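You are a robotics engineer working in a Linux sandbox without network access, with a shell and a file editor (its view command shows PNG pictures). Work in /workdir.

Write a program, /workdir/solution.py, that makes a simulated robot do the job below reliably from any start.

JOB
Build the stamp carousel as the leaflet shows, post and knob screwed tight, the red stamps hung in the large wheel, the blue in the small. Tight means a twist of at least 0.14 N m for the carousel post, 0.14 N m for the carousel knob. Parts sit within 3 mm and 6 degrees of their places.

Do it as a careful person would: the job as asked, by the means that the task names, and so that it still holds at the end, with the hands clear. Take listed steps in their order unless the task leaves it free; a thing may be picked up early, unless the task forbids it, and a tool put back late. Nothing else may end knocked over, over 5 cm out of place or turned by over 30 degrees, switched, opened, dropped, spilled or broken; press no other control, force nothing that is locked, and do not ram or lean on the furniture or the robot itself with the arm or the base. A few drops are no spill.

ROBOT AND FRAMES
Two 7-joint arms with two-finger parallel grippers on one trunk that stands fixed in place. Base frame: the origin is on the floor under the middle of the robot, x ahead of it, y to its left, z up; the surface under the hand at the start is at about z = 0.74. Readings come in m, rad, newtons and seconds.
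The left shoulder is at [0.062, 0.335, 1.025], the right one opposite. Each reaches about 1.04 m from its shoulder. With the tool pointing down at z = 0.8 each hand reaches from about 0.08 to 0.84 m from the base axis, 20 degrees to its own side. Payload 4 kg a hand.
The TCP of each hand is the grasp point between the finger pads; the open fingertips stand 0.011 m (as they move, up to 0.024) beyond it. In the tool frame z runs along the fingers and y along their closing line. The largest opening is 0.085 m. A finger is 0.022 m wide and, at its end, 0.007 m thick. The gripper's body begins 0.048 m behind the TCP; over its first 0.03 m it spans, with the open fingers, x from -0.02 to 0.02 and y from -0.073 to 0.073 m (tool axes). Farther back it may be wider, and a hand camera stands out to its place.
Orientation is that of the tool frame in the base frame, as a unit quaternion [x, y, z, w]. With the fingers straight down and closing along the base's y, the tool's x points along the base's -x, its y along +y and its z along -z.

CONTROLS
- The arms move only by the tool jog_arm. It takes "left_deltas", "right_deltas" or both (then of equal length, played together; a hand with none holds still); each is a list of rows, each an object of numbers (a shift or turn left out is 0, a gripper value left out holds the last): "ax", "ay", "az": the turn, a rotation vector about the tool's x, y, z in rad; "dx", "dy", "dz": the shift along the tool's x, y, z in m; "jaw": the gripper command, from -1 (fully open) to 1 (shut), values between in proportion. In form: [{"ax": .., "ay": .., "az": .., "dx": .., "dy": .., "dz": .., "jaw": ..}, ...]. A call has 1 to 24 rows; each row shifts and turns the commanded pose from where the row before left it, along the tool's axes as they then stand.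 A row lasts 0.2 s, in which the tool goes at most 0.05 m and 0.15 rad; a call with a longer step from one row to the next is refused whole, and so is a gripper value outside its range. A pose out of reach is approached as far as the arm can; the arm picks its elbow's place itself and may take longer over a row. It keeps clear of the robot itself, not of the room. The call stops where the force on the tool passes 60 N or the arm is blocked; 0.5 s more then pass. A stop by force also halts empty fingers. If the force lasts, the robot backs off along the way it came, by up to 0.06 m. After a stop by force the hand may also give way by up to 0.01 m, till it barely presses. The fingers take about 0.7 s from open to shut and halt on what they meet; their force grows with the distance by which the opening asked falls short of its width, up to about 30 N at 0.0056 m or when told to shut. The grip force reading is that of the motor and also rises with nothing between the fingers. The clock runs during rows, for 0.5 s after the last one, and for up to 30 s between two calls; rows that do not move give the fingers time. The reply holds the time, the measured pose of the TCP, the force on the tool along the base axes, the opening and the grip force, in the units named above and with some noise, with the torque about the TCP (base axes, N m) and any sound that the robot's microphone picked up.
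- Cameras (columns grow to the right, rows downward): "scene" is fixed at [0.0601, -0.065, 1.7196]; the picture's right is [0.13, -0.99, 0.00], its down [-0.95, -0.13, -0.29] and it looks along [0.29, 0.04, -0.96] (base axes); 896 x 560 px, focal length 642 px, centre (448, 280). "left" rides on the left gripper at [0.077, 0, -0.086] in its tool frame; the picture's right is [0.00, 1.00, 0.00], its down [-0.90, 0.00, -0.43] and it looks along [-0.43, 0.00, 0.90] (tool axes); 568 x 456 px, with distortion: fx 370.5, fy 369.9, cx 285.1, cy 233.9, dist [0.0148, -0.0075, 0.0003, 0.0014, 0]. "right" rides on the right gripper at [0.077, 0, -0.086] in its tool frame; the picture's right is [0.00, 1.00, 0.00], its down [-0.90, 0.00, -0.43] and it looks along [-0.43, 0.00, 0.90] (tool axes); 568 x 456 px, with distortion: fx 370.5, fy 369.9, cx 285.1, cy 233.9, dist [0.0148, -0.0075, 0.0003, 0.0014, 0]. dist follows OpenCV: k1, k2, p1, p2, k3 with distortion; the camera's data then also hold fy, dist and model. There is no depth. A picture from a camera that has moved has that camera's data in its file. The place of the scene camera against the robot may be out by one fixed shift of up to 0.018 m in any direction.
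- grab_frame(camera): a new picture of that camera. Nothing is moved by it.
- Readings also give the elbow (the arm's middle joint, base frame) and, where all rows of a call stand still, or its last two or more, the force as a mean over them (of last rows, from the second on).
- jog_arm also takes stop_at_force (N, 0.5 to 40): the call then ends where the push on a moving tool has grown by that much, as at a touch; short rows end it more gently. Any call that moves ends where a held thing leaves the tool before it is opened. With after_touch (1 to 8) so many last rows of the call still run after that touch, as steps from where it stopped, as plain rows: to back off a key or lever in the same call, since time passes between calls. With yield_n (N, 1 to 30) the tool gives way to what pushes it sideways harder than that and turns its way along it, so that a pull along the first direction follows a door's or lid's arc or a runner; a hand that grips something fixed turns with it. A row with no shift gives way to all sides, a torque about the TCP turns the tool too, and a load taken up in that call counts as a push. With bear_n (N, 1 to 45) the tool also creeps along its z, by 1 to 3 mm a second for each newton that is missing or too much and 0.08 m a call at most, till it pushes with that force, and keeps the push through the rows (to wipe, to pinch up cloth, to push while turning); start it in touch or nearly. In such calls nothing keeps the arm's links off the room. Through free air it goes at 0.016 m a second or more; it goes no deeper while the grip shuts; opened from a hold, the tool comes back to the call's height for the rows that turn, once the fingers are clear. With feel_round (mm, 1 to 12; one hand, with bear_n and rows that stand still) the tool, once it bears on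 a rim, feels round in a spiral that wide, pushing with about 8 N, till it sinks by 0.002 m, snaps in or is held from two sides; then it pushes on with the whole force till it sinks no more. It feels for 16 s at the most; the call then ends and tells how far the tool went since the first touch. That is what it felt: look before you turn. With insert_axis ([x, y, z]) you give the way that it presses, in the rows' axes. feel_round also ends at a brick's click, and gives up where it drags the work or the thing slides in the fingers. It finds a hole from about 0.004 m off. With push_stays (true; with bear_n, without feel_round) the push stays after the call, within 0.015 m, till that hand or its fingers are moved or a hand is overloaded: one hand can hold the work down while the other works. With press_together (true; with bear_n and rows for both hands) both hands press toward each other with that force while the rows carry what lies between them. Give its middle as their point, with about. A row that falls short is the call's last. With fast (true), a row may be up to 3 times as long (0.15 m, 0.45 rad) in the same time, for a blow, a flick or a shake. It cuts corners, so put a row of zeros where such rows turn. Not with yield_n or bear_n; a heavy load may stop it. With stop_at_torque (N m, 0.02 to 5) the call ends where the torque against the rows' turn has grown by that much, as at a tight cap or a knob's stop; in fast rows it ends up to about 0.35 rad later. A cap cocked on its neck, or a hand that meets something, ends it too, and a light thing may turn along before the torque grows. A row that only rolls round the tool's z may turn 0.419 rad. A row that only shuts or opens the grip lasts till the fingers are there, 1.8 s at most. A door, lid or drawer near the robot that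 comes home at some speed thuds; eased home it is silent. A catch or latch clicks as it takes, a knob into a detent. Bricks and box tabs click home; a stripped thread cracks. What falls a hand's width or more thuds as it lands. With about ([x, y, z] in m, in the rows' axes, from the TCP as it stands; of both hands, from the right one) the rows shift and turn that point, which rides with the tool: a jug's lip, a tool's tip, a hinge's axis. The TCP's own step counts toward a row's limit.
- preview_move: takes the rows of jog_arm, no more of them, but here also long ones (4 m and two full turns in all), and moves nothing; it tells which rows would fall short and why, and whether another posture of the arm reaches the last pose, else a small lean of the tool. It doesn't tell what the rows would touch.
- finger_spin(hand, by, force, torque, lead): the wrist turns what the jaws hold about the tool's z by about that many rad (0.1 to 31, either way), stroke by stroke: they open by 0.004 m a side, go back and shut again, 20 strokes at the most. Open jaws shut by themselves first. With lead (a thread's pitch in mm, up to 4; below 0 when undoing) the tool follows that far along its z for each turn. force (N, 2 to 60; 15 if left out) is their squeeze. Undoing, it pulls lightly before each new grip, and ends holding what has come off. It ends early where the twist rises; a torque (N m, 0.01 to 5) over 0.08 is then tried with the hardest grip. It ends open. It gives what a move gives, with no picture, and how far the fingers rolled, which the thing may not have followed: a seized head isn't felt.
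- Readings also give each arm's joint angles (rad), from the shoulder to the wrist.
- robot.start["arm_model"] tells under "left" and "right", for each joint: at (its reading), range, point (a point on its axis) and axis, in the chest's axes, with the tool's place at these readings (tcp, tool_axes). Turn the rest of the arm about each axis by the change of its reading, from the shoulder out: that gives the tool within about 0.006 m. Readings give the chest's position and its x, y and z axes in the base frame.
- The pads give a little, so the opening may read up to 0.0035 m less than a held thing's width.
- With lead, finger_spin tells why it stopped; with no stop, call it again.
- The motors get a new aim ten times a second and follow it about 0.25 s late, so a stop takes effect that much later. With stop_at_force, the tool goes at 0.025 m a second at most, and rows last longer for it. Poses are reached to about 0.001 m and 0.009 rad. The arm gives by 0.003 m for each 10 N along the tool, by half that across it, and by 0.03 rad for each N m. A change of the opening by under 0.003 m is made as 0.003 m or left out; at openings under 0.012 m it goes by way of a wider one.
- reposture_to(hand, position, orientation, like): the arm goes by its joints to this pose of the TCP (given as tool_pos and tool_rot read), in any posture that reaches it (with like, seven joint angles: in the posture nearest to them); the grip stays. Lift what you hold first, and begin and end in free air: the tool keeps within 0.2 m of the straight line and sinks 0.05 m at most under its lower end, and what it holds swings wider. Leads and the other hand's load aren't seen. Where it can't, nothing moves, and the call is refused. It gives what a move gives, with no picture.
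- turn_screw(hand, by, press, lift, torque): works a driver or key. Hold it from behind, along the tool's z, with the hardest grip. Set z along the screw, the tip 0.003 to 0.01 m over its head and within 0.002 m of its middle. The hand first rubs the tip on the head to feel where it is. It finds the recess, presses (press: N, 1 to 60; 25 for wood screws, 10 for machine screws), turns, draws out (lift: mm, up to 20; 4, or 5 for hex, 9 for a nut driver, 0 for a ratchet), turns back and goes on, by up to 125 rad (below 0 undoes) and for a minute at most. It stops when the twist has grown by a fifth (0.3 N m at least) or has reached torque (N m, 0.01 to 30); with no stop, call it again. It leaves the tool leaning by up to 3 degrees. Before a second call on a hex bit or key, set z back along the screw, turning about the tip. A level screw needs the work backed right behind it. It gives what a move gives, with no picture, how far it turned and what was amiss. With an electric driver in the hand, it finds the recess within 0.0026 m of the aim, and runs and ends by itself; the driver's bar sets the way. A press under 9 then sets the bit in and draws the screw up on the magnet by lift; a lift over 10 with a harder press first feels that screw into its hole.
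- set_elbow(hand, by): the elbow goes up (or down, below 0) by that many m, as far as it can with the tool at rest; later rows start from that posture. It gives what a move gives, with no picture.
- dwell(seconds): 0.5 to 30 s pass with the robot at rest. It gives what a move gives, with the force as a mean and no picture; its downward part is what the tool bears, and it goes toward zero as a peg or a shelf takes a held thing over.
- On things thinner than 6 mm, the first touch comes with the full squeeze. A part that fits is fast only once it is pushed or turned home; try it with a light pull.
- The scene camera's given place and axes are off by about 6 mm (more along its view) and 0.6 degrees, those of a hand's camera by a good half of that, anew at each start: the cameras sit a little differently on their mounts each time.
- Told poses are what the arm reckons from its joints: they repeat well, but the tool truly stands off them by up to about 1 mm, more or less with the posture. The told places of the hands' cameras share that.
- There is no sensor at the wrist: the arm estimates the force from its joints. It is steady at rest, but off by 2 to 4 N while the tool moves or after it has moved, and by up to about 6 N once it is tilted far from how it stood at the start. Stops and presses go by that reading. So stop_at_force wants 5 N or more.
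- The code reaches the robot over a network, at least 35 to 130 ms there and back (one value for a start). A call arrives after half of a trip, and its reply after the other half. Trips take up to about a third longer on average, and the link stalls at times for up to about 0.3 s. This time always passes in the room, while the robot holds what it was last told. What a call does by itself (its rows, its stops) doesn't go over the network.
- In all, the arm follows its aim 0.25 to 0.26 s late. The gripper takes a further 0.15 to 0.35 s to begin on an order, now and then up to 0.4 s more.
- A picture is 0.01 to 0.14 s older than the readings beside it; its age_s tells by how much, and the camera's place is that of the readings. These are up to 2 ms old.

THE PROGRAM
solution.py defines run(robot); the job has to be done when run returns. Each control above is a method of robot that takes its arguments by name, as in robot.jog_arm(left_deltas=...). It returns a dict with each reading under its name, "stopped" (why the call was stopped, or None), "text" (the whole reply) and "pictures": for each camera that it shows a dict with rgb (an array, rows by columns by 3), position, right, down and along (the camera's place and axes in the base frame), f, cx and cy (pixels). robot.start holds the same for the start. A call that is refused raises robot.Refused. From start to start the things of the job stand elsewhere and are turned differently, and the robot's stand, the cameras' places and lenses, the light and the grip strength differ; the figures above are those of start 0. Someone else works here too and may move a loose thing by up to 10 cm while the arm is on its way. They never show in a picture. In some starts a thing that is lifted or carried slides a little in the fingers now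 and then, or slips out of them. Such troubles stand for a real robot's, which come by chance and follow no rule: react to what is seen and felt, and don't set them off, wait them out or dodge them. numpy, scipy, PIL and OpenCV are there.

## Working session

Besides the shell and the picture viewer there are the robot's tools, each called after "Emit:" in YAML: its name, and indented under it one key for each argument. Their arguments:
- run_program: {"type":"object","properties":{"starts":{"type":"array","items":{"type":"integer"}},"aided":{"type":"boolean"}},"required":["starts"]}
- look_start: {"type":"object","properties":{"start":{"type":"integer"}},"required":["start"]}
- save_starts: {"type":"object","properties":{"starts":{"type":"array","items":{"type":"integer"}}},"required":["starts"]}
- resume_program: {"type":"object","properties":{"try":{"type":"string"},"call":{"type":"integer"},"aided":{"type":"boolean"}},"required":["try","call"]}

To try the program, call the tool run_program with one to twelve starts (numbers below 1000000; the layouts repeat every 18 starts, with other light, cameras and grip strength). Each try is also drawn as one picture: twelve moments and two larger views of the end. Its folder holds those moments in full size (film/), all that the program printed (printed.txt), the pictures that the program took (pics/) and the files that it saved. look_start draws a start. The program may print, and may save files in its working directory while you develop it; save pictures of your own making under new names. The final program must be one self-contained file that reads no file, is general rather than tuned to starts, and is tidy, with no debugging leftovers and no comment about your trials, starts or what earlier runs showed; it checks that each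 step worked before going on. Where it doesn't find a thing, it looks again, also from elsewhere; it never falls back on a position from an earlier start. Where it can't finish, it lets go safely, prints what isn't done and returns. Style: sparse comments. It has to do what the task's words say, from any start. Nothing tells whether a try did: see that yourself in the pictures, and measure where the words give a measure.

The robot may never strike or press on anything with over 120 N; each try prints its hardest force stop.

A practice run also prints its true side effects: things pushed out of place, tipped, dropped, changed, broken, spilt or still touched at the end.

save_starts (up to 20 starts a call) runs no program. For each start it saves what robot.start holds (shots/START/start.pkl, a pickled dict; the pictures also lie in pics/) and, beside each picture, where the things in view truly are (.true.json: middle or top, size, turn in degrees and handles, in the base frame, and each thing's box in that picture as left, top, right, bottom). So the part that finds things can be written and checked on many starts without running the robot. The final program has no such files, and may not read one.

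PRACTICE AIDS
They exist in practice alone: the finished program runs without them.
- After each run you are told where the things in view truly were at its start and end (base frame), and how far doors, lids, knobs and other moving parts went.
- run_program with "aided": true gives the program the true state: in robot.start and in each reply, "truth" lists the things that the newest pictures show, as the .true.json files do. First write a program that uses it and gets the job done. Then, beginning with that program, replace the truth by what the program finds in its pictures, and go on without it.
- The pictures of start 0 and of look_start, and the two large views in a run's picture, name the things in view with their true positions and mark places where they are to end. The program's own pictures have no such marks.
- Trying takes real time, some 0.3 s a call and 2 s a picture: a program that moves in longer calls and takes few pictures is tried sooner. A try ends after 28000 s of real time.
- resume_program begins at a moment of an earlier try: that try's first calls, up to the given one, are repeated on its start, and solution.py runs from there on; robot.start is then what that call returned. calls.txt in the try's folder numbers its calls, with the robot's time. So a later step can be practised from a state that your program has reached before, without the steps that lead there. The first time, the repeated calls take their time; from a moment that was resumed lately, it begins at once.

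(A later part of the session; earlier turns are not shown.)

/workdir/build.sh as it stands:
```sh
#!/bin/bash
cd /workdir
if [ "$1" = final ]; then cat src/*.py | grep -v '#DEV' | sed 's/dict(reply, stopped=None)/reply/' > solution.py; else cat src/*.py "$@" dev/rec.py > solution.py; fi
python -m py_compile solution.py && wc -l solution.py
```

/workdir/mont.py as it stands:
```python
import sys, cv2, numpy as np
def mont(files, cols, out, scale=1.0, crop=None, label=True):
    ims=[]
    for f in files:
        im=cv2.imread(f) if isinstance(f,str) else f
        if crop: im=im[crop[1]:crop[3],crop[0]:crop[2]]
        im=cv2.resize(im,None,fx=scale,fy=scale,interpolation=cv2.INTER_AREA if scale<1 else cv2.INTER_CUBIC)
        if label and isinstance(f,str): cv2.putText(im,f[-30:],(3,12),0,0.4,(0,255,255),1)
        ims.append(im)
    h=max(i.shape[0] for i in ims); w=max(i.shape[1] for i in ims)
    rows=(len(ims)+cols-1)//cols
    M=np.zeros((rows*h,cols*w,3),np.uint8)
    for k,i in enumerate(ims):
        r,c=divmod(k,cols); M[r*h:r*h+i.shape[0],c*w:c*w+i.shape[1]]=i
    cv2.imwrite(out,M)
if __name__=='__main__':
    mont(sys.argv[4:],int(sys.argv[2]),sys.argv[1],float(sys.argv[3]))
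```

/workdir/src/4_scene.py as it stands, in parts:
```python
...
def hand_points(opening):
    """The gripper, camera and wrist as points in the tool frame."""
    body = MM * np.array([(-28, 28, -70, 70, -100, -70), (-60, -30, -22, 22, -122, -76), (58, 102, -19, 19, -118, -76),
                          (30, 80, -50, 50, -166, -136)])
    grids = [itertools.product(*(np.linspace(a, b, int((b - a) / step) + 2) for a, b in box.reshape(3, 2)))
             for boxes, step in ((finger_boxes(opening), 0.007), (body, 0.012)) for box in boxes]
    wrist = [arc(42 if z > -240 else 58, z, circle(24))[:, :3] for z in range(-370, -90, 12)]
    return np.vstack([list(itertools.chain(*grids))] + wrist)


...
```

```bash
cd /workdir && cat src/5_job.py
```

```text
# ---------------------------------------------------------------- handling

class Unfinished(Exception):
    """The job cannot be carried on."""


# Where the fingertips come on the upright part, and its width there (mm).
GRIPS = {'washer': (-3, 28), 'large': (7, 30), 'small': (7, 30), 'red': (46, 22), 'blue': (46, 22), 'post': (49, 25), 'knob': (17, 30)}
TIP, PLAY = 0.024, 0.012  # the gripping fingertips beyond the TCP; what the fingers open by
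KEEP_CLEAR = 0.102  # round the spindle, for the large wheel and the stamps on their way into it
# Survey poses of the left hand, from the base: three over the table, three over the spindle.
SURVEY = np.array([(-0.05, 0.25, 1.06, 1.4, 0), (-0.17, 0.14, 1.06, 0.6, 0), (0.02, 0.08, 1.06, 0.4, 0),
                   (0, 0, 0.95, 0.4, 0), (0, 0, 0.99, 2.4, 0), (0, 0, 0.97, 4.4, 0)])


def lean(hold):
    """The tool's tilt at which the held part is upright."""
    return np.arctan2(hold.axis[0], -hold.axis[2])


class Hands:
    """Looks for parts, picks them up and sets them down."""

    def __init__(self, robot):
        self.robot, self.scene = robot, None
        self.arms = [Arm(robot, 'left'), Arm(robot, 'right')]

    def other(self, arm):
        return self.arms[arm is self.arms[0]]

    def route(self, arm, goal, opening=None):
        """The lowest clear way up, across and down, or None."""
        def gaps(poses):
            return self.scene.gaps(poses, opening or arm.opening, arm.held and arm.hold, [arm.held])
        margin = min(0.015, *(0.8 * gap for gap in gaps([arm.pose, goal])))
        for z in np.arange(max(arm.pose[2], goal[2]), 1.15, 0.025):
            path = [arm.drawn_in(raised(pose, z - pose[2])) for pose in (arm.pose, goal)] + [goal]
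            path = [b for a, b in zip([arm.pose] + path, path) if np.abs(a - b).max() > 1e-6] or [goal]
            if all(gap >= margin for gap in gaps(between(arm.pose, path, 0.015, 0.15))):
                return path
        return None

    def use(self, arm):
        """Gets the other hand out of the way."""
        self.arm = arm
        self.park(self.other(arm))

    def park(self, arm):
        if np.abs(arm.pose - arm.home).max() > 0.02:
            up = arm.drawn_in(raised(arm.pose, max(0.0, 1.05 - arm.pose[2])))
            arm.move(*((self.scene and self.route(arm, arm.home)) or [up, arm.home]))

    def travel(self, arm, goal, then=(), opening=None):
        """Goes to the goal if it can go on from there as given; tells whether it went."""
        self.use(arm)
        path = self.route(arm, goal, opening)
        if not path or not arm.can(*path, *then):
            log('   no way', arm.side, goal, bool(path)) #DEV
            return False
        if not arm.move(*path, opening=opening):
            raise Mishap('the %s hand was stopped on its way' % arm.side)
        return True

    def views_from(self, arm, poses):
        return [arm.look() for pose in poses if self.travel(arm, arm.drawn_in(pose), opening=0.085)]

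    def survey_poses(self, arm):
        return np.r_[self.scene.base.o[:2], 0, 0, 0] + SURVEY * [1, arm.sign, 1, arm.sign, 1]

    def find_base(self):
        for arm, x, y in ((arm, x, y) for x, y in ((0.38, 0.05), (0.30, 0.25), (0.50, 0.20)) for arm in self.arms):
            self.use(arm)
            arm.move(np.array([x, y * arm.sign, 1.10, 0.3 * arm.sign, 0]))
            view, level = arm.look(), TABLE + MAT_THICKNESS
            spots = sorted(round_spots(view, 'base', level), key=lambda s: -s[0])[:4]
            fits = [fit(Thing('base', np.r_[p[:2], level]), [view], solids([]), standing('base'), (8, 4, 2)) for _, p in spots]
            best = max(fits, key=lambda t: t.support, default=None)
            log('base', [(t.o, round(t.support, 2)) for t in fits]) #DEV
            if best and best.support > 0.35:
                return best
        raise Unfinished('the carousel base was not found')

    def survey(self):
        scene = self.scene = Scene(self.find_base())
        views, places = {}, {}
        for arm in self.arms:
            views[arm] = self.views_from(arm, self.survey_poses(arm))
            calibrate(arm, views[arm], [scene.base, scene.mat], (12, 8, 5, 3, 2))
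            places[arm] = scene.base.o
        for arm in self.arms:
            arm.offset(scene.base.o - places[arm])
            for view in views[arm]:
                view.update()
        every = [view for arm in self.arms for view in views[arm]]
        scene.find_leaflet(every)
        scene.detect(every)
        for arm in self.arms:
            calibrate(arm, views[arm], [scene.mat] + scene.things, (3, 2, 1.5))
            log('eye', arm.side, arm.eye * 1000, 'bias', arm.bias * 1000, 'base', scene.base.o) #DEV
        for thing in scene.loose('washer', 'post'):
            if thing.tilt < 0.1 and (thing.kind == 'post' or thing.o[2] > scene.floor(thing.o) + PEG_HEIGHT / 2):
                scene.things.append(Thing('cup' if thing.kind == 'post' else 'peg', np.r_[thing.o[:2], scene.floor(thing.o)]))
        for t in scene.loose(): log('  ', t.kind, t.o, round(np.degrees(t.tilt)), round(t.support, 2)) #DEV
        self.search()

    def views_round(self, point, height, spread):
        """Pictures of a place from three sides."""
        arm = min(self.arms, key=lambda a: np.linalg.norm(point - a.shoulder) - 0.15 * (a is self.arm))
        yaw = np.arctan2(*(point - arm.shoulder)[1::-1]) + arm.sign * 1.0
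        poses = [np.r_[(point + spread * heading(yaw + a))[:2], height, yaw, 0] for a in (np.pi, 1.6, -1.6)]
        for pose in poses:
            while min(self.scene.gaps([arm.drawn_in(pose)], 0.085)) < 0.02 and pose[2] < 1.12:
                pose[2] += 0.02
        return self.views_from(arm, poses)

    def search(self, near=None):
        """Looks for missing parts, first round the place where one was lost and then all over the table."""
        rounds = [] if near is None else [lambda: self.views_round(near, 1.02, 0.07)]
        rounds += [lambda a=arm: self.views_from(a, self.survey_poses(a)) for arm in (self.arm, self.other(self.arm))]
        views = []
        for pictures in rounds:
            if not any(map(self.scene.missing, PARTS)):
                break
            log('search', [k for k in PARTS if self.scene.missing(k)], near) #DEV
            for view in pictures():
                self.scene.refresh(view)
                views.append(view)
            self.scene.detect(views)

    def inspect(self, thing):
        """Measures a tipped part anew, close up."""
        views = self.views_round(thing.mark, 0.88, 0.05)
        self.scene.things.remove(thing)
        self.scene.detect(views)
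        found = min(self.scene.loose(thing.kind), key=lambda t: apart(t.mark, thing.mark), default=None)
        if found is None or apart(found.mark, thing.mark) > 0.02:
            raise Mishap('a %s part is not where it was' % thing.kind, thing.mark)
        log('inspected', found.kind, found.o, found.axis, np.degrees(found.tilt), found.support) #DEV
        return found

    def grasps(self, arm, thing, tilts):
        """Yields the reachable ways to take the part: pose and width."""
        tips, width = MM * np.array(GRIPS[thing.kind])
        if thing.tilt < 0.25:
            places, yaws = [(tips + 0.007, width)], arm.yaws(0, np.pi / 12)
        else:
            places, yaws = [(MARKS[thing.kind], width)], arm.yaws(np.arctan2(thing.axis[1], thing.axis[0]), np.pi)
            places += [(0.008, 2 * thing.radius)] * (thing.kind in ('red', 'blue'))
        for (height, width), yaw, tilt in itertools.product(places, yaws, tilts):
            pose = pose_at(thing.at(height), [-0.006 * np.sin(tilt), 0, TIP - 0.007], yaw, tilt)
            lowest = pose[2] - TIP * np.cos(tilt) - 0.011 * abs(np.sin(tilt))
            pose = raised(pose, max(0.0, self.scene.floor(thing.at(height)) + 0.0012 - lowest))
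            if arm.strain(pose) < 1:
                yield pose, width

    def room(self, pose, opening, hold=None, ignore=()):
        """The clearance on the way straight down to the pose."""
        return min(self.scene.gaps((raised(pose, h) for h in (0, 0.015, 0.03, 0.05, 0.07, 0.1)), opening, hold, ignore))

    def pick(self, thing, options):
        """Takes the part by the first of the options (arm, pose, width) that has room; returns the arm or None."""
        options = [(self.room(pose, width + PLAY, ignore=[thing]), arm, pose, width) for arm, pose, width in options]
        options = sorted((o for o in options if o[0] > 0.002), key=lambda o: -min(o[0], 0.008) // 0.002)
        for room, arm, pose, width in options[:12]:
            hover = raised(pose, max(0.035, thing.points[:, 2].max() + 0.015 - pose[2] + TIP))
            if self.travel(arm, hover, then=[pose, raised(pose, 0.08)], opening=width + PLAY):
                log('pick', thing.kind, arm.side, pose, 'room', round(room, 4)) #DEV
                self.close_on(arm, thing, pose, width)
                return arm
        return None

    def sight(self, arm, thing, leeway):
        """Checks in a new picture that the part is still there; returns how far it has shifted."""
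        before, view = thing.mark, arm.look()
        gone = self.scene.refresh(view)
        seen = fit(thing, [view], self.scene.without(thing), slack(xy=0.002, yaw=0.05), (2, 1.2))
        log('   sight', (seen.mark - before) * 1000, round(seen.support, 2), round(seen.shown, 2)) #DEV
        if seen.support < 0.3 and thing not in gone:
            self.scene.things.remove(thing)
        if seen.support < 0.3 or gone or apart(seen.mark, before) > leeway:
            raise Mishap('things have moved near a %s part' % thing.kind, (gone or [thing])[0].mark)
        thing.o, thing.R = seen.o, seen.R
        return np.r_[seen.mark - before, 0, 0]

    def close_on(self, arm, thing, pose, width):
        pose = pose + self.sight(arm, thing, 0.007)
        if not arm.creep(raised(pose, arm.pose[2] - pose[2]), pose):
            raise Mishap('the fingers met something on the way down', thing.mark)
        self.sight(arm, thing, 0.003)
        hold = thing.seen_from(arm.p, arm.R)
        hold.o[1] -= hold.mark[1]
        arm.grip(0)
        log('   grip', arm.opening, hold.o * 1000) #DEV
        if abs(arm.opening - width) > 0.004:
            arm.grip(width + PLAY)
            raise Mishap('the %s part was not gripped' % thing.kind, thing.mark)
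        arm.take(thing, hold)
        if not arm.move(raised(pose, 0.02), stride=0.01) or not arm.move(arm.drawn_in(raised(pose, 0.08)), stride=0.02):
            raise Mishap('the %s part could not be lifted' % thing.kind)

    def check_hold(self, arm, view):
        """Measures how the part sits in the fingers now."""
        thing, (x, y, z), still = arm.held, arm.R.T, np.zeros(3)
        freedom = np.array([np.r_[0.0007 * x, still], np.r_[0.0007 * y, still], np.r_[0.003 * UP, still],
                            np.r_[still, 0.05 * y], np.r_[still, 0.03 * thing.axis * (thing.kind in WHEELS)]]).T
        seen = fit(thing, [view], self.scene.without(thing), freedom, (5, 3, 1.5, 1), pivot=arm.p + (TIP - 0.007) * z)
        hold = seen.seen_from(arm.p, arm.R)
        log('   hold', (hold.o - arm.hold.o) * 1000, round(lean(hold) - lean(arm.hold), 3), round(seen.support, 2), round(seen.shown, 2)) #DEV
        if seen.support > 0.3:
            arm.take(thing, hold)

    def release(self, arm):
        """Opens the fingers and lifts them clear of the part."""
        thing, arm.held = arm.held, None
        arm.grip(arm.opening + PLAY - 0.002)
        arm.move(raised(arm.pose, max(0.04, thing.points[:, 2].max() + 0.02 - arm.pose[2] + TIP)), stride=0.015)

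    def landings(self, arm, hold, tilt, taker):
        """Yields poses with room that put the part down on the mat at that tool tilt, the handiest first."""
        scene, options = self.scene, []
        model = Thing(hold.kind, frame([0, 0, 0, 0, tilt]) @ hold.o, frame([0, 0, 0, 0, tilt]) @ hold.R)
        middle = (model.points.min(0) + model.points.max(0)) / 2
        size, height = np.hypot(*(model.points - middle)[:, :2].T).max(), middle[2] - model.bottom
        cylinders = scene.without(arm.held)
        for cell in itertools.product(np.arange(-0.12, 0.13, 0.03), np.arange(-0.27, 0.28, 0.03), [0]):
            spot = scene.mat.place(np.array(cell))
            if scene.inset(spot) < size + 0.012 or apart(spot, scene.base.o) < KEEP_CLEAR + size + 0.015:
                continue
            free = scene.gap(spot + arc(size / MM + 10, 10, circle(24))[:, :3], cylinders)
            awkward = taker.stretch(np.r_[spot + 0.08 * UP, 0, 0])
            if free < 0.01 or awkward > 0.9 or scene.gap(spot[None] + 0.005 * UP, cylinders) < 0.01:
                continue
            for yaw in arm.yaws(0, np.pi / 6):
                pose = pose_at(spot + height * UP, middle @ frame([0, 0, 0, 0, tilt]), yaw, tilt)
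                if arm.strain(pose) < 0.9:
                    options.append((2 * apart(pose, arm.pose) + 0.15 * abs(yaw - arm.pose[3]) + arm.strain(pose) ** 2
                                    + awkward ** 2 - 30 * free, pose))
        for _, pose in sorted(options, key=lambda o: o[0])[:400]:
            again = [pose_at(pose[:3] + frame(pose) @ hold.mark, [0, 0, TIP - 0.007], pose[3], 0.8 * np.sign(model.axis[0]))]
            if (self.room(pose, 0.04, hold, [arm.held]) > 0.01
                    and (model.tilt < 0.25 or (arm.strain(again[0]) < 0.9 and self.room(raised(again[0], 0.005), 0.04, ignore=[arm.held]) > 0.01))):
                yield pose

    def tilts_to_rest(self, hold):
        """The tool tilts that stand the held part up, or else lay it on its side."""
        sides = [lean(hold) + k * np.radians(LYING[hold.kind][0]) for k in (-1, 1) if hold.kind in LYING]
        return [tilt for tilt in [lean(hold)] + sorted(wrap(np.array(sides)), key=abs) if abs(tilt) < 1.0]

    def set_down(self, arm, taker=None):
        """Puts the held part on a free spot that the taker reaches, upright if it can be."""
        thing = arm.held
        for tilt in self.tilts_to_rest(arm.hold):
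            for pose in itertools.islice(self.landings(arm, arm.hold, tilt, taker or arm), 15):
                if self.travel(arm, raised(pose, 0.03), then=[pose]):
                    spot, upright = thing.o - 0.03 * UP, thing.tilt < 0.25
                    self.check_hold(arm, arm.look())
                    if upright:
                        arm.move(pose_at(spot + 0.03 * UP, arm.hold.o, pose[3], np.clip(lean(arm.hold), tilt - 0.2, tilt + 0.2)))
                    drop = thing.bottom - self.scene.floor(thing.o) - 0.0003
                    drop = min(drop, arm.p[2] - TIP * np.cos(tilt) - 0.011 * abs(np.sin(tilt)) - self.scene.floor(thing.o) - 0.001)
                    arm.creep(raised(arm.pose, 0.004 - drop))
                    arm.creep(raised(arm.pose, -0.004), stride=0.0015)
                    log('set down', thing.kind, arm.side, arm.pose, thing.o, np.degrees(thing.tilt)) #DEV
                    self.release(arm)
                    if upright:
                        thing.o, thing.R = np.r_[thing.o[:2], self.scene.floor(thing.o)], spin(thing.yaw)
                    self.sight(arm, thing, 0.01)
                    return
        raise Mishap('there is no free spot for the %s part' % thing.kind)

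    def shift(self, thing, taker=None):
        """Moves a part to a free spot, turning it upright or at least so that it can be next time."""
        thing = self.inspect(thing) if thing.tilt > 0.25 else thing
        options = []
        for arm in self.arms:
            for pose, width in self.grasps(arm, thing, np.arange(-5, 6) * 0.2 if thing.tilt > 0.25 else (0, 0.3, -0.3, 0.6, -0.6)):
                hold = thing.seen_from(pose[:3], frame(pose))
                rests = self.tilts_to_rest(hold)
                by_mark = np.linalg.norm(hold.mark - [0, 0, TIP]) < 0.02 or thing.tilt < 0.25
                if rests and (by_mark or rests[0] != lean(hold)):
                    cost = 2 * max(abs(pose[4]), abs(rests[0])) + 3 * (rests[0] != lean(hold)) + arm.strain(pose) ** 2
                    options.append((cost + 0.1 * abs(pose[3] - arm.pose[3]) + 0.3 * (arm is not self.arm), arm, pose, width))
        options = [o[1:] for o in sorted(options, key=lambda o: o[0])]
        for first in range(0, len(options), 12):
            arm = self.pick(thing, options[first:first + 12])
            if arm:
                return self.set_down(arm, taker)
        raise Mishap('no hand can get at the %s part' % thing.kind, thing.mark)

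    def fetch(self, arm, thing, yaw):
        """Takes an upright part from straight above, or else makes that possible; tells whether it is held."""
        if thing.tilt < 0.25:
            options = sorted(self.grasps(arm, thing, [0]),
                             key=lambda o: abs(o[0][3] - yaw) + abs(o[0][3] - arm.pose[3]) + 3 * arm.strain(o[0]) ** 2)
            if self.pick(thing, [(arm, *option) for option in options]):
                return True
        self.shift(thing, arm)
        return False
```

```bash
cd /workdir && cat src/6_build.py dev/rec.py dev/fake.py dev/lib.py
```

```text
# ---------------------------------------------------------------- the carousel

# The leaflet's steps: a part, and the heights over the mat (mm) of its seat and of the spindle's tip, or a wheel to fill.
STEPS = [('washer', 80, 120), ('large', 85, 120), ('red', 'large'), ('post', 108, 120),
         ('washer', 184, 222), ('small', 189, 222), ('blue', 'small'), ('knob', 211, 222)]
NAMES = {'washer': 'washer', 'large': 'large wheel', 'small': 'small wheel', 'red': 'red stamps', 'blue': 'blue stamps',
         'post': 'post', 'knob': 'knob'}
HANG = 0.039  # of a stamp's underside below its wheel's
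PITCH, TWIST = 1.25, 0.2  # mm a turn, N m


class Builder(Hands):
    def __init__(self, robot):
        super().__init__(robot)
        self.stack, self.hung = [], {}

    def wheel(self, kind):
        return next(t for t in self.stack if t.kind == kind)

    def slot(self, wheel, k):
        """Its direction, and the place of the stamp that hangs in it."""
        _, pitch, slots = WHEELS[wheel.kind]
        angle = wheel.yaw + 2 * np.pi * k / slots
        return angle, wheel.o + pitch * MM * heading(angle) - HANG * UP

    def follow_wheel(self, wheel, view):
        period = 2 * np.pi / WHEELS[wheel.kind][2]
        others = self.scene.without(wheel)
        fits = [fit(Thing(wheel.kind, wheel.o, spin(wheel.yaw + a)), [view], others, slack(xy=0.002, yaw=0.1), (4, 2, 1.2))
                for a in period * np.array([0, -1, 1, -2, 2, -3, 3]) / 8]
        seen = max(fits, key=lambda t: t.support + 0.01 * (t is fits[0]))
        log('   wheel', (seen.o - wheel.o) * 1000, round(np.degrees(seen.yaw), 1), round(seen.support, 2), round(seen.shown, 2)) #DEV
        if seen.support > 0.4:
            wheel.o, wheel.R = seen.o, seen.R
            for (owner, k), stamp in self.hung.items():
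                stamp.o = self.slot(owner, k)[1]
        return seen.support > 0.4

    def spindle(self, view):
        """Where this hand sees the spindle, going by the highest part on it that shows well."""
        for thing in [t for t in self.stack[::-1] if t.kind != 'washer'] + [self.scene.base]:
            if thing.kind in WHEELS:
                if self.follow_wheel(thing, view):
                    return thing.o[:2]
            else:
                seen = fit(thing, [view], self.scene.without(thing), slack(xy=0.002), (4, 2, 1.2))
                log('   spindle', thing.kind, (seen.o - self.scene.base.o) * 1000, round(seen.support, 2), round(seen.shown, 2)) #DEV
                if seen.support > 0.4 and seen.shown > 0.3:
                    return seen.o[:2]
        return self.scene.base.o[:2]

    def clear_ground(self):
        """Moves one part that stands too near the spindle; tells whether there was one."""
        near = [t for t in self.scene.loose() if t.kind != 'large'
                and np.hypot(*(t.points - self.scene.base.o)[:, :2].T).min() < KEEP_CLEAR]
        if near:
            self.shift(near[0])
        return bool(near)

    def available(self, kind):
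        if not self.scene.loose(kind):
            self.search()
        if not self.scene.loose(kind):
            raise Unfinished('a part for the %s cannot be found' % NAMES[kind])
        return self.scene.loose(kind)

    def handiness(self, arm, thing):
        """Lower is better; over 1 the arm cannot take the part where it is."""
        stretch = arm.stretch(np.r_[thing.mark + 0.02 * UP, 0, 0])
        return 2.0 if stretch > 0.98 else 0.6 * stretch + 0.3 * (arm is not self.arm)

    def mount(self, kind, seat, tip):
        """Makes one attempt to put a part on the spindle; tells whether it is on."""
        scene = self.scene
        seat, tip = scene.mat.o[2] + seat * MM, scene.mat.o[2] + tip * MM
        above = np.r_[scene.base.o[:2], tip + 0.06, 0, 0]
        arm, thing = min(itertools.product(self.arms, self.available(kind)),
                         key=lambda o: self.handiness(*o) + 3 * (o[0].stretch(above) > 0.98) + (o[1].tilt > 0.25))
        easy = np.arctan2(*(scene.base.o - arm.shoulder)[1::-1]) + arm.sign * (2.6 if kind in ('post', 'knob') else 1.6)
        axis = None
        if kind in WHEELS and self.travel(arm, above + [0, 0, 0, easy, 0]):
            axis = self.spindle(arm.look())  # the wheel will hide it
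        if not self.fetch(arm, thing, easy):
            return False

        def over(xy, z, yaw):
            return pose_at(np.r_[xy, z], arm.hold.o, yaw, lean(arm.hold))
        # A wheel goes on with two slots along the mat, as the leaflet shows it.
        yaws = (arm.yaws(arm.pose[3] + scene.mat.yaw + np.pi / 2 - thing.yaw, 2 * np.pi / WHEELS[kind][2]) if kind in WHEELS
                else arm.yaws(easy, 0.5))
        for yaw in sorted(yaws, key=lambda a: abs(a - easy))[:5]:
            if self.travel(arm, over(scene.base.o[:2], tip + 0.018, yaw), then=[over(scene.base.o[:2], seat, yaw)]):
                break
        else:
            raise Mishap('the %s hand does not reach the spindle' % arm.side)
        view = arm.look()
        self.check_hold(arm, view)
        if abs(lean(arm.hold)) > (0.04 if kind in ('post', 'knob') else 0.15):
            raise Mishap('the %s sits askew in the fingers' % NAMES[kind])
        axis = self.spindle(view) if axis is None else axis
        arm.settle(over(axis, tip + 0.003, yaw))
        log('mount', kind, arm.side, arm.pose, 'off', (thing.o[:2] - axis) * 1000) #DEV
        self.thread(arm, seat, tip)
        if kind in ('post', 'knob'):
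            self.screw(arm, seat)
        elif thing.o[2] > seat + 0.003:
            raise Mishap('the %s stuck on the spindle' % NAMES[kind])
        thing.o, thing.R, thing.loose = np.r_[axis, seat], spin(thing.yaw), False
        self.release(arm)
        self.stack.append(thing)
        view = arm.look()
        if kind in WHEELS:
            self.follow_wheel(thing, view)
        seen = fit(thing, [view], scene.without(thing), slack(xy=0.0005, z=0.004), (5, 2, 1.2))
        log('   mounted', (seen.o - thing.o) * 1000, round(seen.support, 2), round(seen.shown, 2)) #DEV
        return True

    def thread(self, arm, seat, tip):
        """Lowers the held part over the spindle's tip and on down, till it rests."""
        thing = arm.held

        def lower(z, stride):
            return arm.creep(raised(arm.pose, z - thing.o[2]), stride=stride)
        lower(max(seat, tip - 0.008), 0.0008)
        log('   entered', (thing.o[2] - tip) * 1000, arm.reply[arm.side + '_force']) #DEV
        if thing.o[2] > tip - 0.0035:
            arm.read(arm.send([{}], bear_n=8, feel_round=4), resync=True)
            log('   felt', (thing.o[2] - tip) * 1000, arm.reply['text'][-300:]) #DEV
        if thing.o[2] > tip - 0.0035:
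            raise Mishap('the %s does not go onto the spindle' % NAMES[thing.kind])
        if thing.kind not in ('post', 'knob'):
            lower(seat + 0.003, 0.003)
            lower(seat - 0.0005, 0.001)
        log('   lowered', (thing.o[2] - seat) * 1000, arm.reply[arm.side + '_force']) #DEV

    def screw(self, arm, seat):
        thing = arm.held
        for _ in range(10):
            reply = arm.read(self.robot.finger_spin(hand=arm.side, by=4 * np.pi, force=15, torque=TWIST, lead=PITCH), resync=True)
            log('   spun', reply.get('fingers rolled'), reply.get('strokes'), (thing.o[2] - seat) * 1000, reply['time']) #DEV
            if 'twist' in (reply['stopped'] or '') or thing.o[2] < seat - 0.004:
                break

    def hanging_poses(self, arm, wheel, k, hold):
        """The ways into a slot, best first: the poses over the rim, beside it, in the slot and at rest."""
        angle, place = self.slot(wheel, k)
        beside = place + (wheel.radius + hold.radius + 0.005 - apart(place, wheel.o)) * heading(angle)
        ways = []
        for swing, cost in ((0, 0), (0.45, 0.5), (-0.45, 0.5), (np.pi, 1.5), (np.pi - 0.45, 2), (np.pi + 0.45, 2)):
            for yaw in arm.yaws(angle + swing, 2 * np.pi):
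                way = [pose_at(point + up * UP, hold.o, yaw, lean(hold))
                       for point, up in ((beside, 0.055), (beside, 0.013), (place, 0.013), (place, 0.0005))]
                strain = max(map(arm.strain, way))
                if strain < 1:
                    ways.append((cost + 2 * strain ** 4, way))
        return [way for _, way in sorted(ways, key=lambda w: w[0])]

    def hang(self, kind, wheel):
        """Makes one attempt to hang a stamp; tells whether the wheel is full."""
        scene, wheel = self.scene, self.wheel(wheel)
        empty = [k for k in range(WHEELS[wheel.kind][2]) if (wheel, k) not in self.hung]
        if not empty:
            return True
        usual = Thing(kind, [0, 0, TIP + GRIPS[kind][0] * MM], frame(np.zeros(5)))

        def far(arm, point):
            return np.linalg.norm(point - self.other(arm).shoulder) - np.linalg.norm(point - arm.shoulder)
        # Each hand begins with the stamps and slots that the other one reaches worst.
        ways = {(arm, k): self.hanging_poses(arm, wheel, k, usual) for arm in self.arms for k in empty}
        choices = [(3 * (self.handiness(arm, t) > 1) + (t.tilt > 0.25) + 0.5 * (arm is not self.arm)
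                    - far(arm, t.o) - far(arm, self.slot(wheel, k)[1]), arm, k, t)
                   for (arm, k), found in ways.items() if found for t in self.available(kind)]
        if not choices:
            raise Unfinished('a slot of the %s is out of reach' % NAMES[wheel.kind])
        _, arm, k, stamp = min(choices, key=lambda c: c[0])
        if not self.fetch(arm, stamp, ways[arm, k][0][0][3]):
            return False
        for k, way in ((j, way) for j in sorted(empty, key=lambda j: j != k) for way in self.hanging_poses(arm, wheel, j, arm.hold)):
            if min(scene.gaps(way, 0.032, arm.hold, [stamp, wheel])) > 0.002 and self.travel(arm, way[0], then=way[1:]):
                break
        else:
            raise Mishap('no free slot can be reached')
        view = arm.look()
        self.check_hold(arm, view)
        if abs(lean(arm.hold)) > 0.12:
            raise Mishap('the stamp sits askew in the fingers')
        self.follow_wheel(wheel, view)
        way = min(self.hanging_poses(arm, wheel, k, arm.hold), key=lambda w: abs(w[0][3] - arm.pose[3]))
        if not arm.creep(*way[:3]):
            arm.move(way[1], stride=0.01)
            raise Mishap('the stamp met something on its way into the slot')
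        arm.creep(way[3], stride=0.003)
        log('hang', kind, k, arm.side, arm.pose, 'off', (stamp.o - self.slot(wheel, k)[1]) * 1000, arm.reply[arm.side + '_force']) #DEV
        self.release(arm)
        stamp.loose, stamp.R, self.hung[wheel, k] = False, np.eye(3), stamp
        view = arm.look()
        self.follow_wheel(wheel, view)
        seen = fit(stamp, [view], scene.without(stamp), slack(xy=0.003), (5, 2, 1.2))
        log('   hung', (seen.o - stamp.o) * 1000, round(seen.support, 2), round(seen.shown, 2)) #DEV
        if seen.support < 0.3:
            del self.hung[wheel, k]
            scene.things.remove(stamp)
            raise Mishap('the stamp did not stay in its slot', stamp.o)
        return False

    def recover(self, near=None):
        """Brings the working hand back to a safe, empty state and finds what has gone astray."""
        arm = self.arm
        if arm.held and arm.opening < 0.012:
            near = arm.held.mark
            self.scene.things.remove(arm.held)
            arm.held = None
        arm.move(arm.drawn_in(raised(arm.pose, 0.05)), stride=0.015)
        if arm.held:
            self.set_down(arm)
        self.search(near)

    def do(self, kind, *details):
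        trouble, mishaps = None, 0
        for _ in range(40):
            try:
                if trouble:
                    trouble, near = None, trouble.args[1:]
                    self.recover(*near)
                if not self.clear_ground() and (self.hang if len(details) == 1 else self.mount)(kind, *details):
                    return
            except Mishap as mishap:
                print('%s: %s' % (NAMES[kind], mishap.args[0]))
                trouble, mishaps = mishap, mishaps + 1
                if mishaps > 10:
                    break
        raise Unfinished('the %s could not be put in place' % NAMES[kind])


def run(robot):
    builder, done = Builder(robot), 0
    try:
        builder.survey()
        for step in STEPS:
            builder.do(*step)
            done += 1
        print('The carousel is built.')
    except (Unfinished, Mishap, robot.Refused) as reason:
        print('Stopped: %s. Not done: %s.' % (reason.args[0], ', '.join(NAMES[step[0]] for step in STEPS[done:])))
    for arm in (builder.arm, builder.other(builder.arm)):
        builder.park(arm)


# ---- dev recorder
import pickle as _pk, time as _tm
np.set_printoptions(precision=3, suppress=True, linewidth=200)
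_log = open('log.txt', 'w'); _print = print; _st = {'n': 0, 't': 0}
def log(*a):
    _print('%4d %4.0f' % (_st['n'], _st['t']), *a, file=_log, flush=True)
def print(*a):
    log(*a)
    if not str(a[0]).startswith('   '): _print(_st['n'], *a)
class _Rec:
    def __init__(s, robot):
        s._r = robot; s.start = robot.start; s.Refused = robot.Refused; s._f = open('rec.pkl', 'wb'); s._put('start', {}, robot.start); s.t0=_tm.time()
    def _put(s, name, k, r):
        r = dict(r)
        if r.get('pictures'): r['pictures'] = {c: dict(P, rgb=cv2.imencode('.png', P['rgb'])[1]) for c, P in r['pictures'].items()}
        _pk.dump((name, k, r), s._f); s._f.flush()
    def __getattr__(s, name):
        f = getattr(s._r, name)
        def g(**k):
            t=_tm.time(); _st['n'] += 1
            try: r = f(**k)
            except s.Refused as e:
                s._put(name, k, {'refused': str(e)}); print('REFUSED', name, str(e)[:200]); raise
            r['real'] = _tm.time()-t; _st['t'] = r.get('time', _st['t'])
            s._put(name, k, r)
            for l in r['text'].split('\n'):
                if name != 'grab_frame' and not l.startswith(('time', 'left_', 'right_', 'chest', 'left joints', 'right joints', 'every row', 'truth', 'stopped')): log('      |', l[:260])
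            return r
        return g
_run = run
def run(robot):
    r = _Rec(robot)
    _run(r)
    _print('real', round(_tm.time()-r.t0), 'cpu', round(_tm.process_time()))
"""Kinematic stand-in: the survey pictures come from a recording, the rest is skipped."""
exec(open('dev/lib.py').read())
exec(''.join(open(f).read() for f in sorted(glob.glob('src/*.py'))))
log=print
d=sys.argv[1]; R=records(d)
class Rb:
    start=R[0][2]
    class Refused(Exception): pass
B=Builder(Rb)
arms={a.side:a for a in B.arms}; pics=[]; last=R[0][2]
for nm,k,r in R[1:]:
    if nm=='grab_frame': pics.append((last,r['pictures'][k['camera']]))
    elif 'left_tool_pos' in r: last=r
def look(a):
    r,P=pics.pop(0); a.read(r,True); return View(P,a)
Arm.look=look; Arm.can=lambda *a:True
def mv(a,*path,**k): a.pose=path[-1]; a.p=a.pose[:3]; a.R=frame(a.pose); return True
Arm.move=mv
t=time.time(); B.survey(); print(time.time()-t)
import pickle,json,time,sys,glob,re
import numpy as np, cv2
sys.path.insert(0,'/workdir')
from mont import mont
np.set_printoptions(precision=3, suppress=True, linewidth=220)
def records(d):
    out=[]
    with open(d+'/rec.pkl','rb') as f:
        while True:
            try: n,k,r=pickle.load(f)
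            except Exception: break
            if r.get('pictures'): r['pictures']={c:dict(P,rgb=cv2.imdecode(P['rgb'],1)) for c,P in r['pictures'].items()}
            out.append((n,k,r))
    return out
def kind_of(t): return [x for x in('red','blue','washer','large','small','post','knob') if x in t['name']][0]
def truth0(n):
    T={}
    for c in('scene','left','right'):
        for t in json.load(open(f'/workdir/shots/{n%18}/pics/000_{c}.true.json'))['things']: T[tuple(t['centre'])]=t
    return list(T.values())
```

```bash
cd /workdir && sed -i 's/np.linspace(a, b, int((b - a) \/ step) + 2)/np.linspace(a, b, int(abs(b - a) \/ step) + 2)/' src/4_scene.py && timeout 500 python dev/fake.py runs/009_start13 2>&1 | tail -80
```

```text
base [(array([0.523, 0.06 , 0.749]), np.float64(0.62)), (array([ 0.397, -0.111,  0.749]), np.float64(0.15)), (array([0.385, 0.317, 0.749]), np.float64(0.13)), (array([0.249, 0.192, 0.749]), np.float64(0.17))]
   try large 0.66 [0.573 0.274 0.752] (array([0.573, 0.27 , 0.749]), 0, 0.93, 4.3)
   try small 0.72 [ 0.587 -0.179  0.752] (array([ 0.585, -0.176,  0.749]), 0, 0.9, 3.9)
   try red 0.97 [0.404 0.263 0.799] (array([0.405, 0.264, 0.749]), 0, 0.86, 4.7)
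   try red 0.97 [ 0.424 -0.108  0.799] (array([ 0.424, -0.109,  0.749]), 0, 0.85, 4.9)
   try red 0.96 [0.376 0.141 0.799] (array([0.376, 0.142, 0.749]), 0, 0.86, 4.6)
   try red 0.96 [ 0.412 -0.062  0.799] (array([ 0.411, -0.062,  0.749]), 0, 0.86, 4.6)
   try red 0.96 [0.417 0.372 0.799] (array([0.416, 0.375, 0.74 ]), 0, 0.75, 2.0)
   try red 0.92 [0.465 0.47  0.799] (array([0.465, 0.475, 0.74 ]), 0, 0.66, 1.0)
   try blue 0.98 [ 0.372 -0.225  0.799] (array([ 0.372, -0.225,  0.749]), 0, 0.8, 2.0)
   try blue 0.98 [ 0.503 -0.234  0.799] (array([ 0.503, -0.233,  0.749]), 0, 0.82, 3.0)
   try blue 0.97 [ 0.632 -0.026  0.799] (array([ 0.631, -0.025,  0.749]), 0, 0.88, 5.0)
   try blue 0.96 [ 0.365 -0.07   0.799] (array([ 0.363, -0.07 ,  0.749]), 0, 0.79, 3.0)
   try washer 0.96 [ 0.543 -0.09   0.751] (array([ 0.54 , -0.086,  0.757]), 0, 0.9, 4.6)
   try washer 0.96 [ 0.48  -0.092  0.751] (array([ 0.48 , -0.086,  0.757]), 0, 0.89, 4.9)
   try post 0.71 [ 0.612 -0.079  0.806] (array([ 0.616, -0.081,  0.749]), 0, 0.69, 3.8)
   try knob 0.82 [0.707 0.025 0.773] (array([0.739, 0.022, 0.769]), 132, 0.77, 4.0)
eye left [ -0.005  -0.344 -11.318  -1.624  -0.498   0.253] bias [2.54  0.587 0.   ] base [0.525 0.059 0.749]
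eye right [ 2.351  2.879 -4.885 -2.751 -0.698  5.507] bias [0. 0. 0.] base [0.525 0.06  0.749]
   large [0.573 0.271 0.749] 0 0.93
   small [ 0.585 -0.177  0.749] 0 0.9
   red [ 0.411 -0.062  0.749] 0 0.86
   red [0.405 0.265 0.749] 0 0.86
   red [0.376 0.142 0.749] 0 0.86
   red [ 0.424 -0.109  0.749] 0 0.85
   red [0.416 0.375 0.74 ] 0 0.75
   red [0.464 0.475 0.74 ] 0 0.66
   blue [ 0.631 -0.025  0.749] 0 0.88
   blue [ 0.502 -0.233  0.749] 0 0.82
   blue [ 0.372 -0.225  0.749] 0 0.8
   blue [ 0.363 -0.07   0.749] 0 0.79
   washer [ 0.54  -0.086  0.757] 0 0.9
   washer [ 0.479 -0.086  0.757] 0 0.89
   post [ 0.615 -0.081  0.749] 0 0.69
   knob [0.74  0.022 0.769] 132 0.77
9.59644079208374
```

```bash
cd /workdir && ./build.sh
```

```text
1274 solution.py
```

Emit:
run_program:
  starts: [3,2,7,0]
  aided: true

```text
start 3: the program ran to its end; ended at 1051 s after 560 calls; force stops 0; side effects: carousel knob is still touched; picture: runs/010_start3/film.png
truly, at the start (base frame, m): brass washer middle [0.538, -0.085, 0.759], turned -90.0 degrees; large wheel middle [0.571, 0.27, 0.76], turned -90.0 degrees; red knob stamp middle [0.468, 0.299, 0.78], turned 97.0 degrees; red knob stamp middle [0.379, 0.229, 0.78], turned 145.0 degrees; red knob stamp middle [0.428, -0.013, 0.78], turned -155.0 degrees; red knob stamp middle [0.475, 0.393, 0.771], turned -170.0 degrees; red knob stamp middle [0.532, -0.031, 0.78], turned -127.0 degrees; red knob stamp middle [0.63, -0.013, 0.78], turned -158.0 degrees; brass washer middle [0.478, -0.085, 0.759], turned -90.0 degrees; small wheel middle [0.501, -0.195, 0.76], turned 4.0 degrees; blue knob stamp middle [0.395, 0.112, 0.78], turned -171.0 degrees; blue knob stamp middle [0.394, -0.077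, 0.78], turned -46.0 degrees; blue knob stamp middle [0.358, -0.009, 0.78], turned 177.0 degrees; blue knob stamp middle [0.338, -0.23, 0.771], turned 39.0 degrees; carousel post middle [0.613, -0.08, 0.806], turned 90.0 degrees; carousel knob middle [0.636, 0.055, 0.765], turned -36.0 degrees
truly, at the end (base frame, m): large wheel middle [0.516, 0.064, 0.845], turned -89.0 degrees; red knob stamp middle [0.463, 0.094, 0.826], turned 112.0 degrees; red knob stamp middle [0.566, 0.095, 0.826], turned 116.0 degrees; red knob stamp middle [0.567, 0.035, 0.826], turned 7.0 degrees; red knob stamp middle [0.514, 0.124, 0.826], turned -169.0 degrees; red knob stamp middle [0.515, 0.005, 0.826], turned 59.0 degrees; red knob stamp middle [0.462, 0.033, 0.826], turned -51.0 degrees; small wheel middle [0.515, 0.064, 0.948], turned -1.0 degrees; blue knob stamp middle [0.515, 0.102, 0.929], turned 172.0 degrees; blue knob stamp middle [0.475, 0.066, 0.929], turned -63.0 degrees; blue knob stamp middle [0.553, 0.065, 0.929], turned 85.0 degrees; blue knob stamp middle [0.515, 0.027, 0.929], turned 36.0 degrees; carousel post middle [0.515, 0.064, 0.914], turned 90.0 degrees; carousel knob middle [0.387, 0.506, 1.053], turned 9.0 degrees; folded yellow t-shirt middle [0.513, -0.385, 0.771], turned -89.0 degrees; folded yellow t-shirt middle [0.523, -0.381, 0.75], turned -91.0 degrees
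221 post: things have moved near a post part
366 knob: the knob does not go onto the spindle
391 knob: the knob does not go onto the spindle
416 knob: the knob does not go onto the spindle
419 knob: the left hand was stopped on its way
446 knob: the knob does not go onto the spindle
473 knob: the knob does not go onto the spindle
476 knob: the left hand was stopped on its way
503 knob: the knob does not go onto the spindle
506 knob: the left hand was stopped on its way
533 knob: the knob does not go onto the spindle
559 knob: the knob does not go onto the spindle
559 Stopped: the knob could not be put in place. Not done: knob.
real 1804 cpu 56

start 2: the program ran to its end; ended at 1092 s after 700 calls; force stops 0; side effects: carousel knob on the floor; picture: runs/010_start2/film.png
truly, at the start (base frame, m): brass washer middle [0.538, -0.235, 0.759], turned -90.0 degrees; large wheel middle [0.571, 0.12, 0.76], turned -90.0 degrees; red knob stamp middle [0.365, 0.195, 0.78], turned 85.0 degrees; red knob stamp middle [0.539, -0.19, 0.78], turned -158.0 degrees; red knob stamp middle [0.61, -0.045, 0.78], turned 104.0 degrees; red knob stamp middle [0.366, 0.246, 0.771], turned -30.0 degrees; red knob stamp middle [0.394, 0.098, 0.78], turned -22.0 degrees; red knob stamp middle [0.388, -0.015, 0.78], turned -167.0 degrees; brass washer middle [0.478, -0.235, 0.759], turned -90.0 degrees; small wheel middle [0.582, -0.341, 0.76], turned -177.0 degrees; blue knob stamp middle [0.394, -0.25, 0.78], turned -60.0 degrees; blue knob stamp middle [0.44, -0.367, 0.78], turned -145.0 degrees; blue knob stamp middle [0.667, -0.173, 0.771], turned 80.0 degrees; blue knob stamp middle [0.492, -0.338, 0.78], turned 74.0 degrees; carousel post middle [0.613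, -0.23, 0.806], turned 90.0 degrees; carousel knob middle [0.456, 0.048, 0.765], turned -153.0 degrees
truly, at the end (base frame, m): large wheel middle [0.523, -0.089, 0.845], turned -88.0 degrees; red knob stamp middle [0.472, -0.119, 0.826], turned 154.0 degrees; red knob stamp middle [0.521, -0.03, 0.826], turned -13.0 degrees; red knob stamp middle [0.471, -0.061, 0.826], turned 24.0 degrees; small wheel middle [0.523, -0.089, 0.948], turned -173.0 degrees; blue knob stamp middle [0.56, -0.084, 0.929], turned 112.0 degrees; blue knob stamp middle [0.526, -0.127, 0.929], turned -120.0 degrees; blue knob stamp middle [0.518, -0.052, 0.929], turned 82.0 degrees; blue knob stamp middle [0.486, -0.093, 0.929], turned 82.0 degrees; carousel post middle [0.523, -0.089, 0.914], turned -137.0 degrees; carousel knob middle [0.244, 0.388, 0.015], turned 110.0 degrees; folded yellow t-shirt middle [0.513, -0.534, 0.771], turned -89.0 degrees; folded yellow t-shirt middle [0.523, -0.53, 0.75], turned -91.0 degrees
356 knob: the knob sits askew in the fingers
377 knob: the knob sits askew in the fingers
398 knob: the knob sits askew in the fingers
416 knob: the knob part could not be lifted
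456 knob: the left hand was stopped on its way
525 knob: the left hand was stopped on its way
537 knob: the left hand was stopped on its way
549 knob: the left hand was stopped on its way
561 knob: the left hand was stopped on its way
630 knob: the left hand was stopped on its way
699 knob: the left hand was stopped on its way
699 Stopped: the knob could not be put in place. Not done: knob.
real 1814 cpu 84

start 7: the program ran to its end; ended at 153 s after 88 calls; force stops 0; side effects: carousel washer1 is still touched; picture: runs/010_start7/film.png
truly, at the start (base frame, m): brass washer middle [0.488, -0.035, 0.759], turned -90.0 degrees; large wheel middle [0.521, 0.32, 0.76], turned -90.0 degrees; red knob stamp middle [0.405, 0.352, 0.78], turned -116.0 degrees; red knob stamp middle [0.377, 0.265, 0.78], turned -17.0 degrees; red knob stamp middle [0.505, 0.027, 0.78], turned -90.0 degrees; red knob stamp middle [0.341, 0.443, 0.771], turned -134.0 degrees; red knob stamp middle [0.35, 0.133, 0.78], turned 12.0 degrees; red knob stamp middle [0.316, 0.223, 0.78], turned 160.0 degrees; brass washer middle [0.428, -0.035, 0.759], turned -90.0 degrees; small wheel middle [0.533, -0.125, 0.76], turned -90.0 degrees; blue knob stamp middle [0.368, 0.053, 0.78], turned 135.0 degrees; blue knob stamp middle [0.312, 0.055, 0.78], turned 93.0 degrees; blue knob stamp middle [0.335, -0.04, 0.78], turned 128.0 degrees; blue knob stamp middle [0.403, -0.155, 0.78], turned -90.0 degrees; carousel post middle [0.563, -0.03, 0.806], turned 90.0 degrees; carousel knob middle [0.305, -0.177, 0.765], turned -12.0 degrees
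truly, at the end (base frame, m): brass washer middle [0.488, -0.035, 0.759], turned -90.0 degrees; large wheel middle [0.521, 0.32, 0.76], turned -90.0 degrees; red knob stamp middle [0.405, 0.352, 0.78], turned -116.0 degrees; red knob stamp middle [0.377, 0.265, 0.78], turned -17.0 degrees; red knob stamp middle [0.423, -0.1, 0.78], turned -75.0 degrees; red knob stamp middle [0.341, 0.443, 0.771], turned -134.0 degrees; red knob stamp middle [0.35, 0.133, 0.78], turned 12.0 degrees; red knob stamp middle [0.316, 0.223, 0.78], turned 160.0 degrees; brass washer middle [0.382, -0.498, 1.06], turned -63.0 degrees; small wheel middle [0.533, -0.125, 0.76], turned -90.0 degrees; blue knob stamp middle [0.368, 0.053, 0.78], turned 135.0 degrees; blue knob stamp middle [0.312, 0.055, 0.78], turned 93.0 degrees; blue knob stamp middle [0.335, -0.04, 0.78], turned 128.0 degrees; blue knob stamp middle [0.403, -0.155, 0.78], turned -90.0 degrees; carousel post middle [0.563, -0.03, 0.806], turned 90.0 degrees; carousel knob middle [0.305, -0.177, 0.765], turned -12.0 degrees
77 washer: the washer stuck on the spindle
78 washer: there is no free spot for the washer part
79 washer: there is no free spot for the washer part
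80 washer: there is no free spot for the washer part
81 washer: there is no free spot for the washer part
82 washer: there is no free spot for the washer part
83 washer: there is no free spot for the washer part
84 washer: there is no free spot for the washer part
85 washer: there is no free spot for the washer part
86 washer: there is no free spot for the washer part
87 washer: there is no free spot for the washer part
87 Stopped: the washer could not be put in place. Not done: washer, large wheel, red stamps, post, washer, small wheel, blue stamps, knob.
real 205 cpu 37

start 0: the program ran to its end; ended at 1048 s after 591 calls; force stops 5, the hardest at 75 N; side effects: none; picture: runs/010_start0/film.png
truly, at the start (base frame, m): brass washer middle [0.438, -0.185, 0.759], turned -90.0 degrees; large wheel middle [0.471, 0.17, 0.76], turned -90.0 degrees; red knob stamp middle [0.322, 0.313, 0.752], turned 22.0 degrees; red knob stamp middle [0.314, 0.008, 0.78], turned -167.0 degrees; red knob stamp middle [0.261, 0.113, 0.78], turned 114.0 degrees; red knob stamp middle [0.394, 0.294, 0.771], turned -115.0 degrees; red knob stamp middle [0.264, 0.197, 0.78], turned -103.0 degrees; red knob stamp middle [0.276, -0.061, 0.78], turned -23.0 degrees; brass washer middle [0.378, -0.185, 0.759], turned -90.0 degrees; small wheel middle [0.453, -0.285, 0.76], turned 1.0 degrees; blue knob stamp middle [0.602, -0.143, 0.751], turned 88.0 degrees; blue knob stamp middle [0.309, -0.218, 0.78], turned 13.0 degrees; blue knob stamp middle [0.287, -0.15, 0.78], turned -147.0 degrees; blue knob stamp middle [0.535, -0.056, 0.78], turned -12.0 degrees; carousel post middle [0.513, -0.18, 0.806], turned 90.0 degrees; carousel knob middle [0.521, 0.06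, 0.765], turned 170.0 degrees
truly, at the end (base frame, m): large wheel middle [0.311, 0.079, 0.845], turned -100.0 degrees; red knob stamp middle [0.299, 0.008, 0.827], turned 37.0 degrees; red knob stamp middle [0.358, 0.039, 0.826], turned 64.0 degrees; red knob stamp middle [0.264, 0.118, 0.826], turned 149.0 degrees; red knob stamp middle [0.323, 0.137, 0.826], turned -115.0 degrees; red knob stamp middle [0.368, 0.099, 0.826], turned -128.0 degrees; red knob stamp middle [0.253, 0.059, 0.826], turned 66.0 degrees; brass washer middle [0.311, 0.078, 0.935], turned 33.0 degrees; small wheel middle [0.311, 0.078, 0.948], turned -23.0 degrees; blue knob stamp middle [0.573, 0.341, 0.758], turned -173.0 degrees; blue knob stamp middle [0.35, -0.007, 0.762], turned -143.0 degrees; blue knob stamp middle [0.276, 0.092, 0.929], turned -94.0 degrees; blue knob stamp middle [0.441, 0.003, 0.761], turned -131.0 degrees; carousel post middle [0.311, 0.079, 0.914], turned 76.0 degrees; carousel knob middle [0.311, 0.079, 0.984], turned -142.0 degrees; carousel foot middle [0.311, 0.079, 0.808], turned -103.0 degrees
231 post: things have moved near a post part
411 blue stamps: the right hand was stopped on its way
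451 knob: the knob does not go onto the spindle
472 knob: the knob sits askew in the fingers
497 knob: the knob does not go onto the spindle
521 knob: the knob does not go onto the spindle
547 knob: the knob does not go onto the spindle
575 knob: the knob does not go onto the spindle
578 knob: the right hand was stopped on its way
581 knob: the right hand was stopped on its way
584 knob: the right hand was stopped on its way
587 knob: the right hand was stopped on its way
590 knob: the right hand was stopped on its way
590 Stopped: the knob could not be put in place. Not done: knob.
real 1848 cpu 59
```

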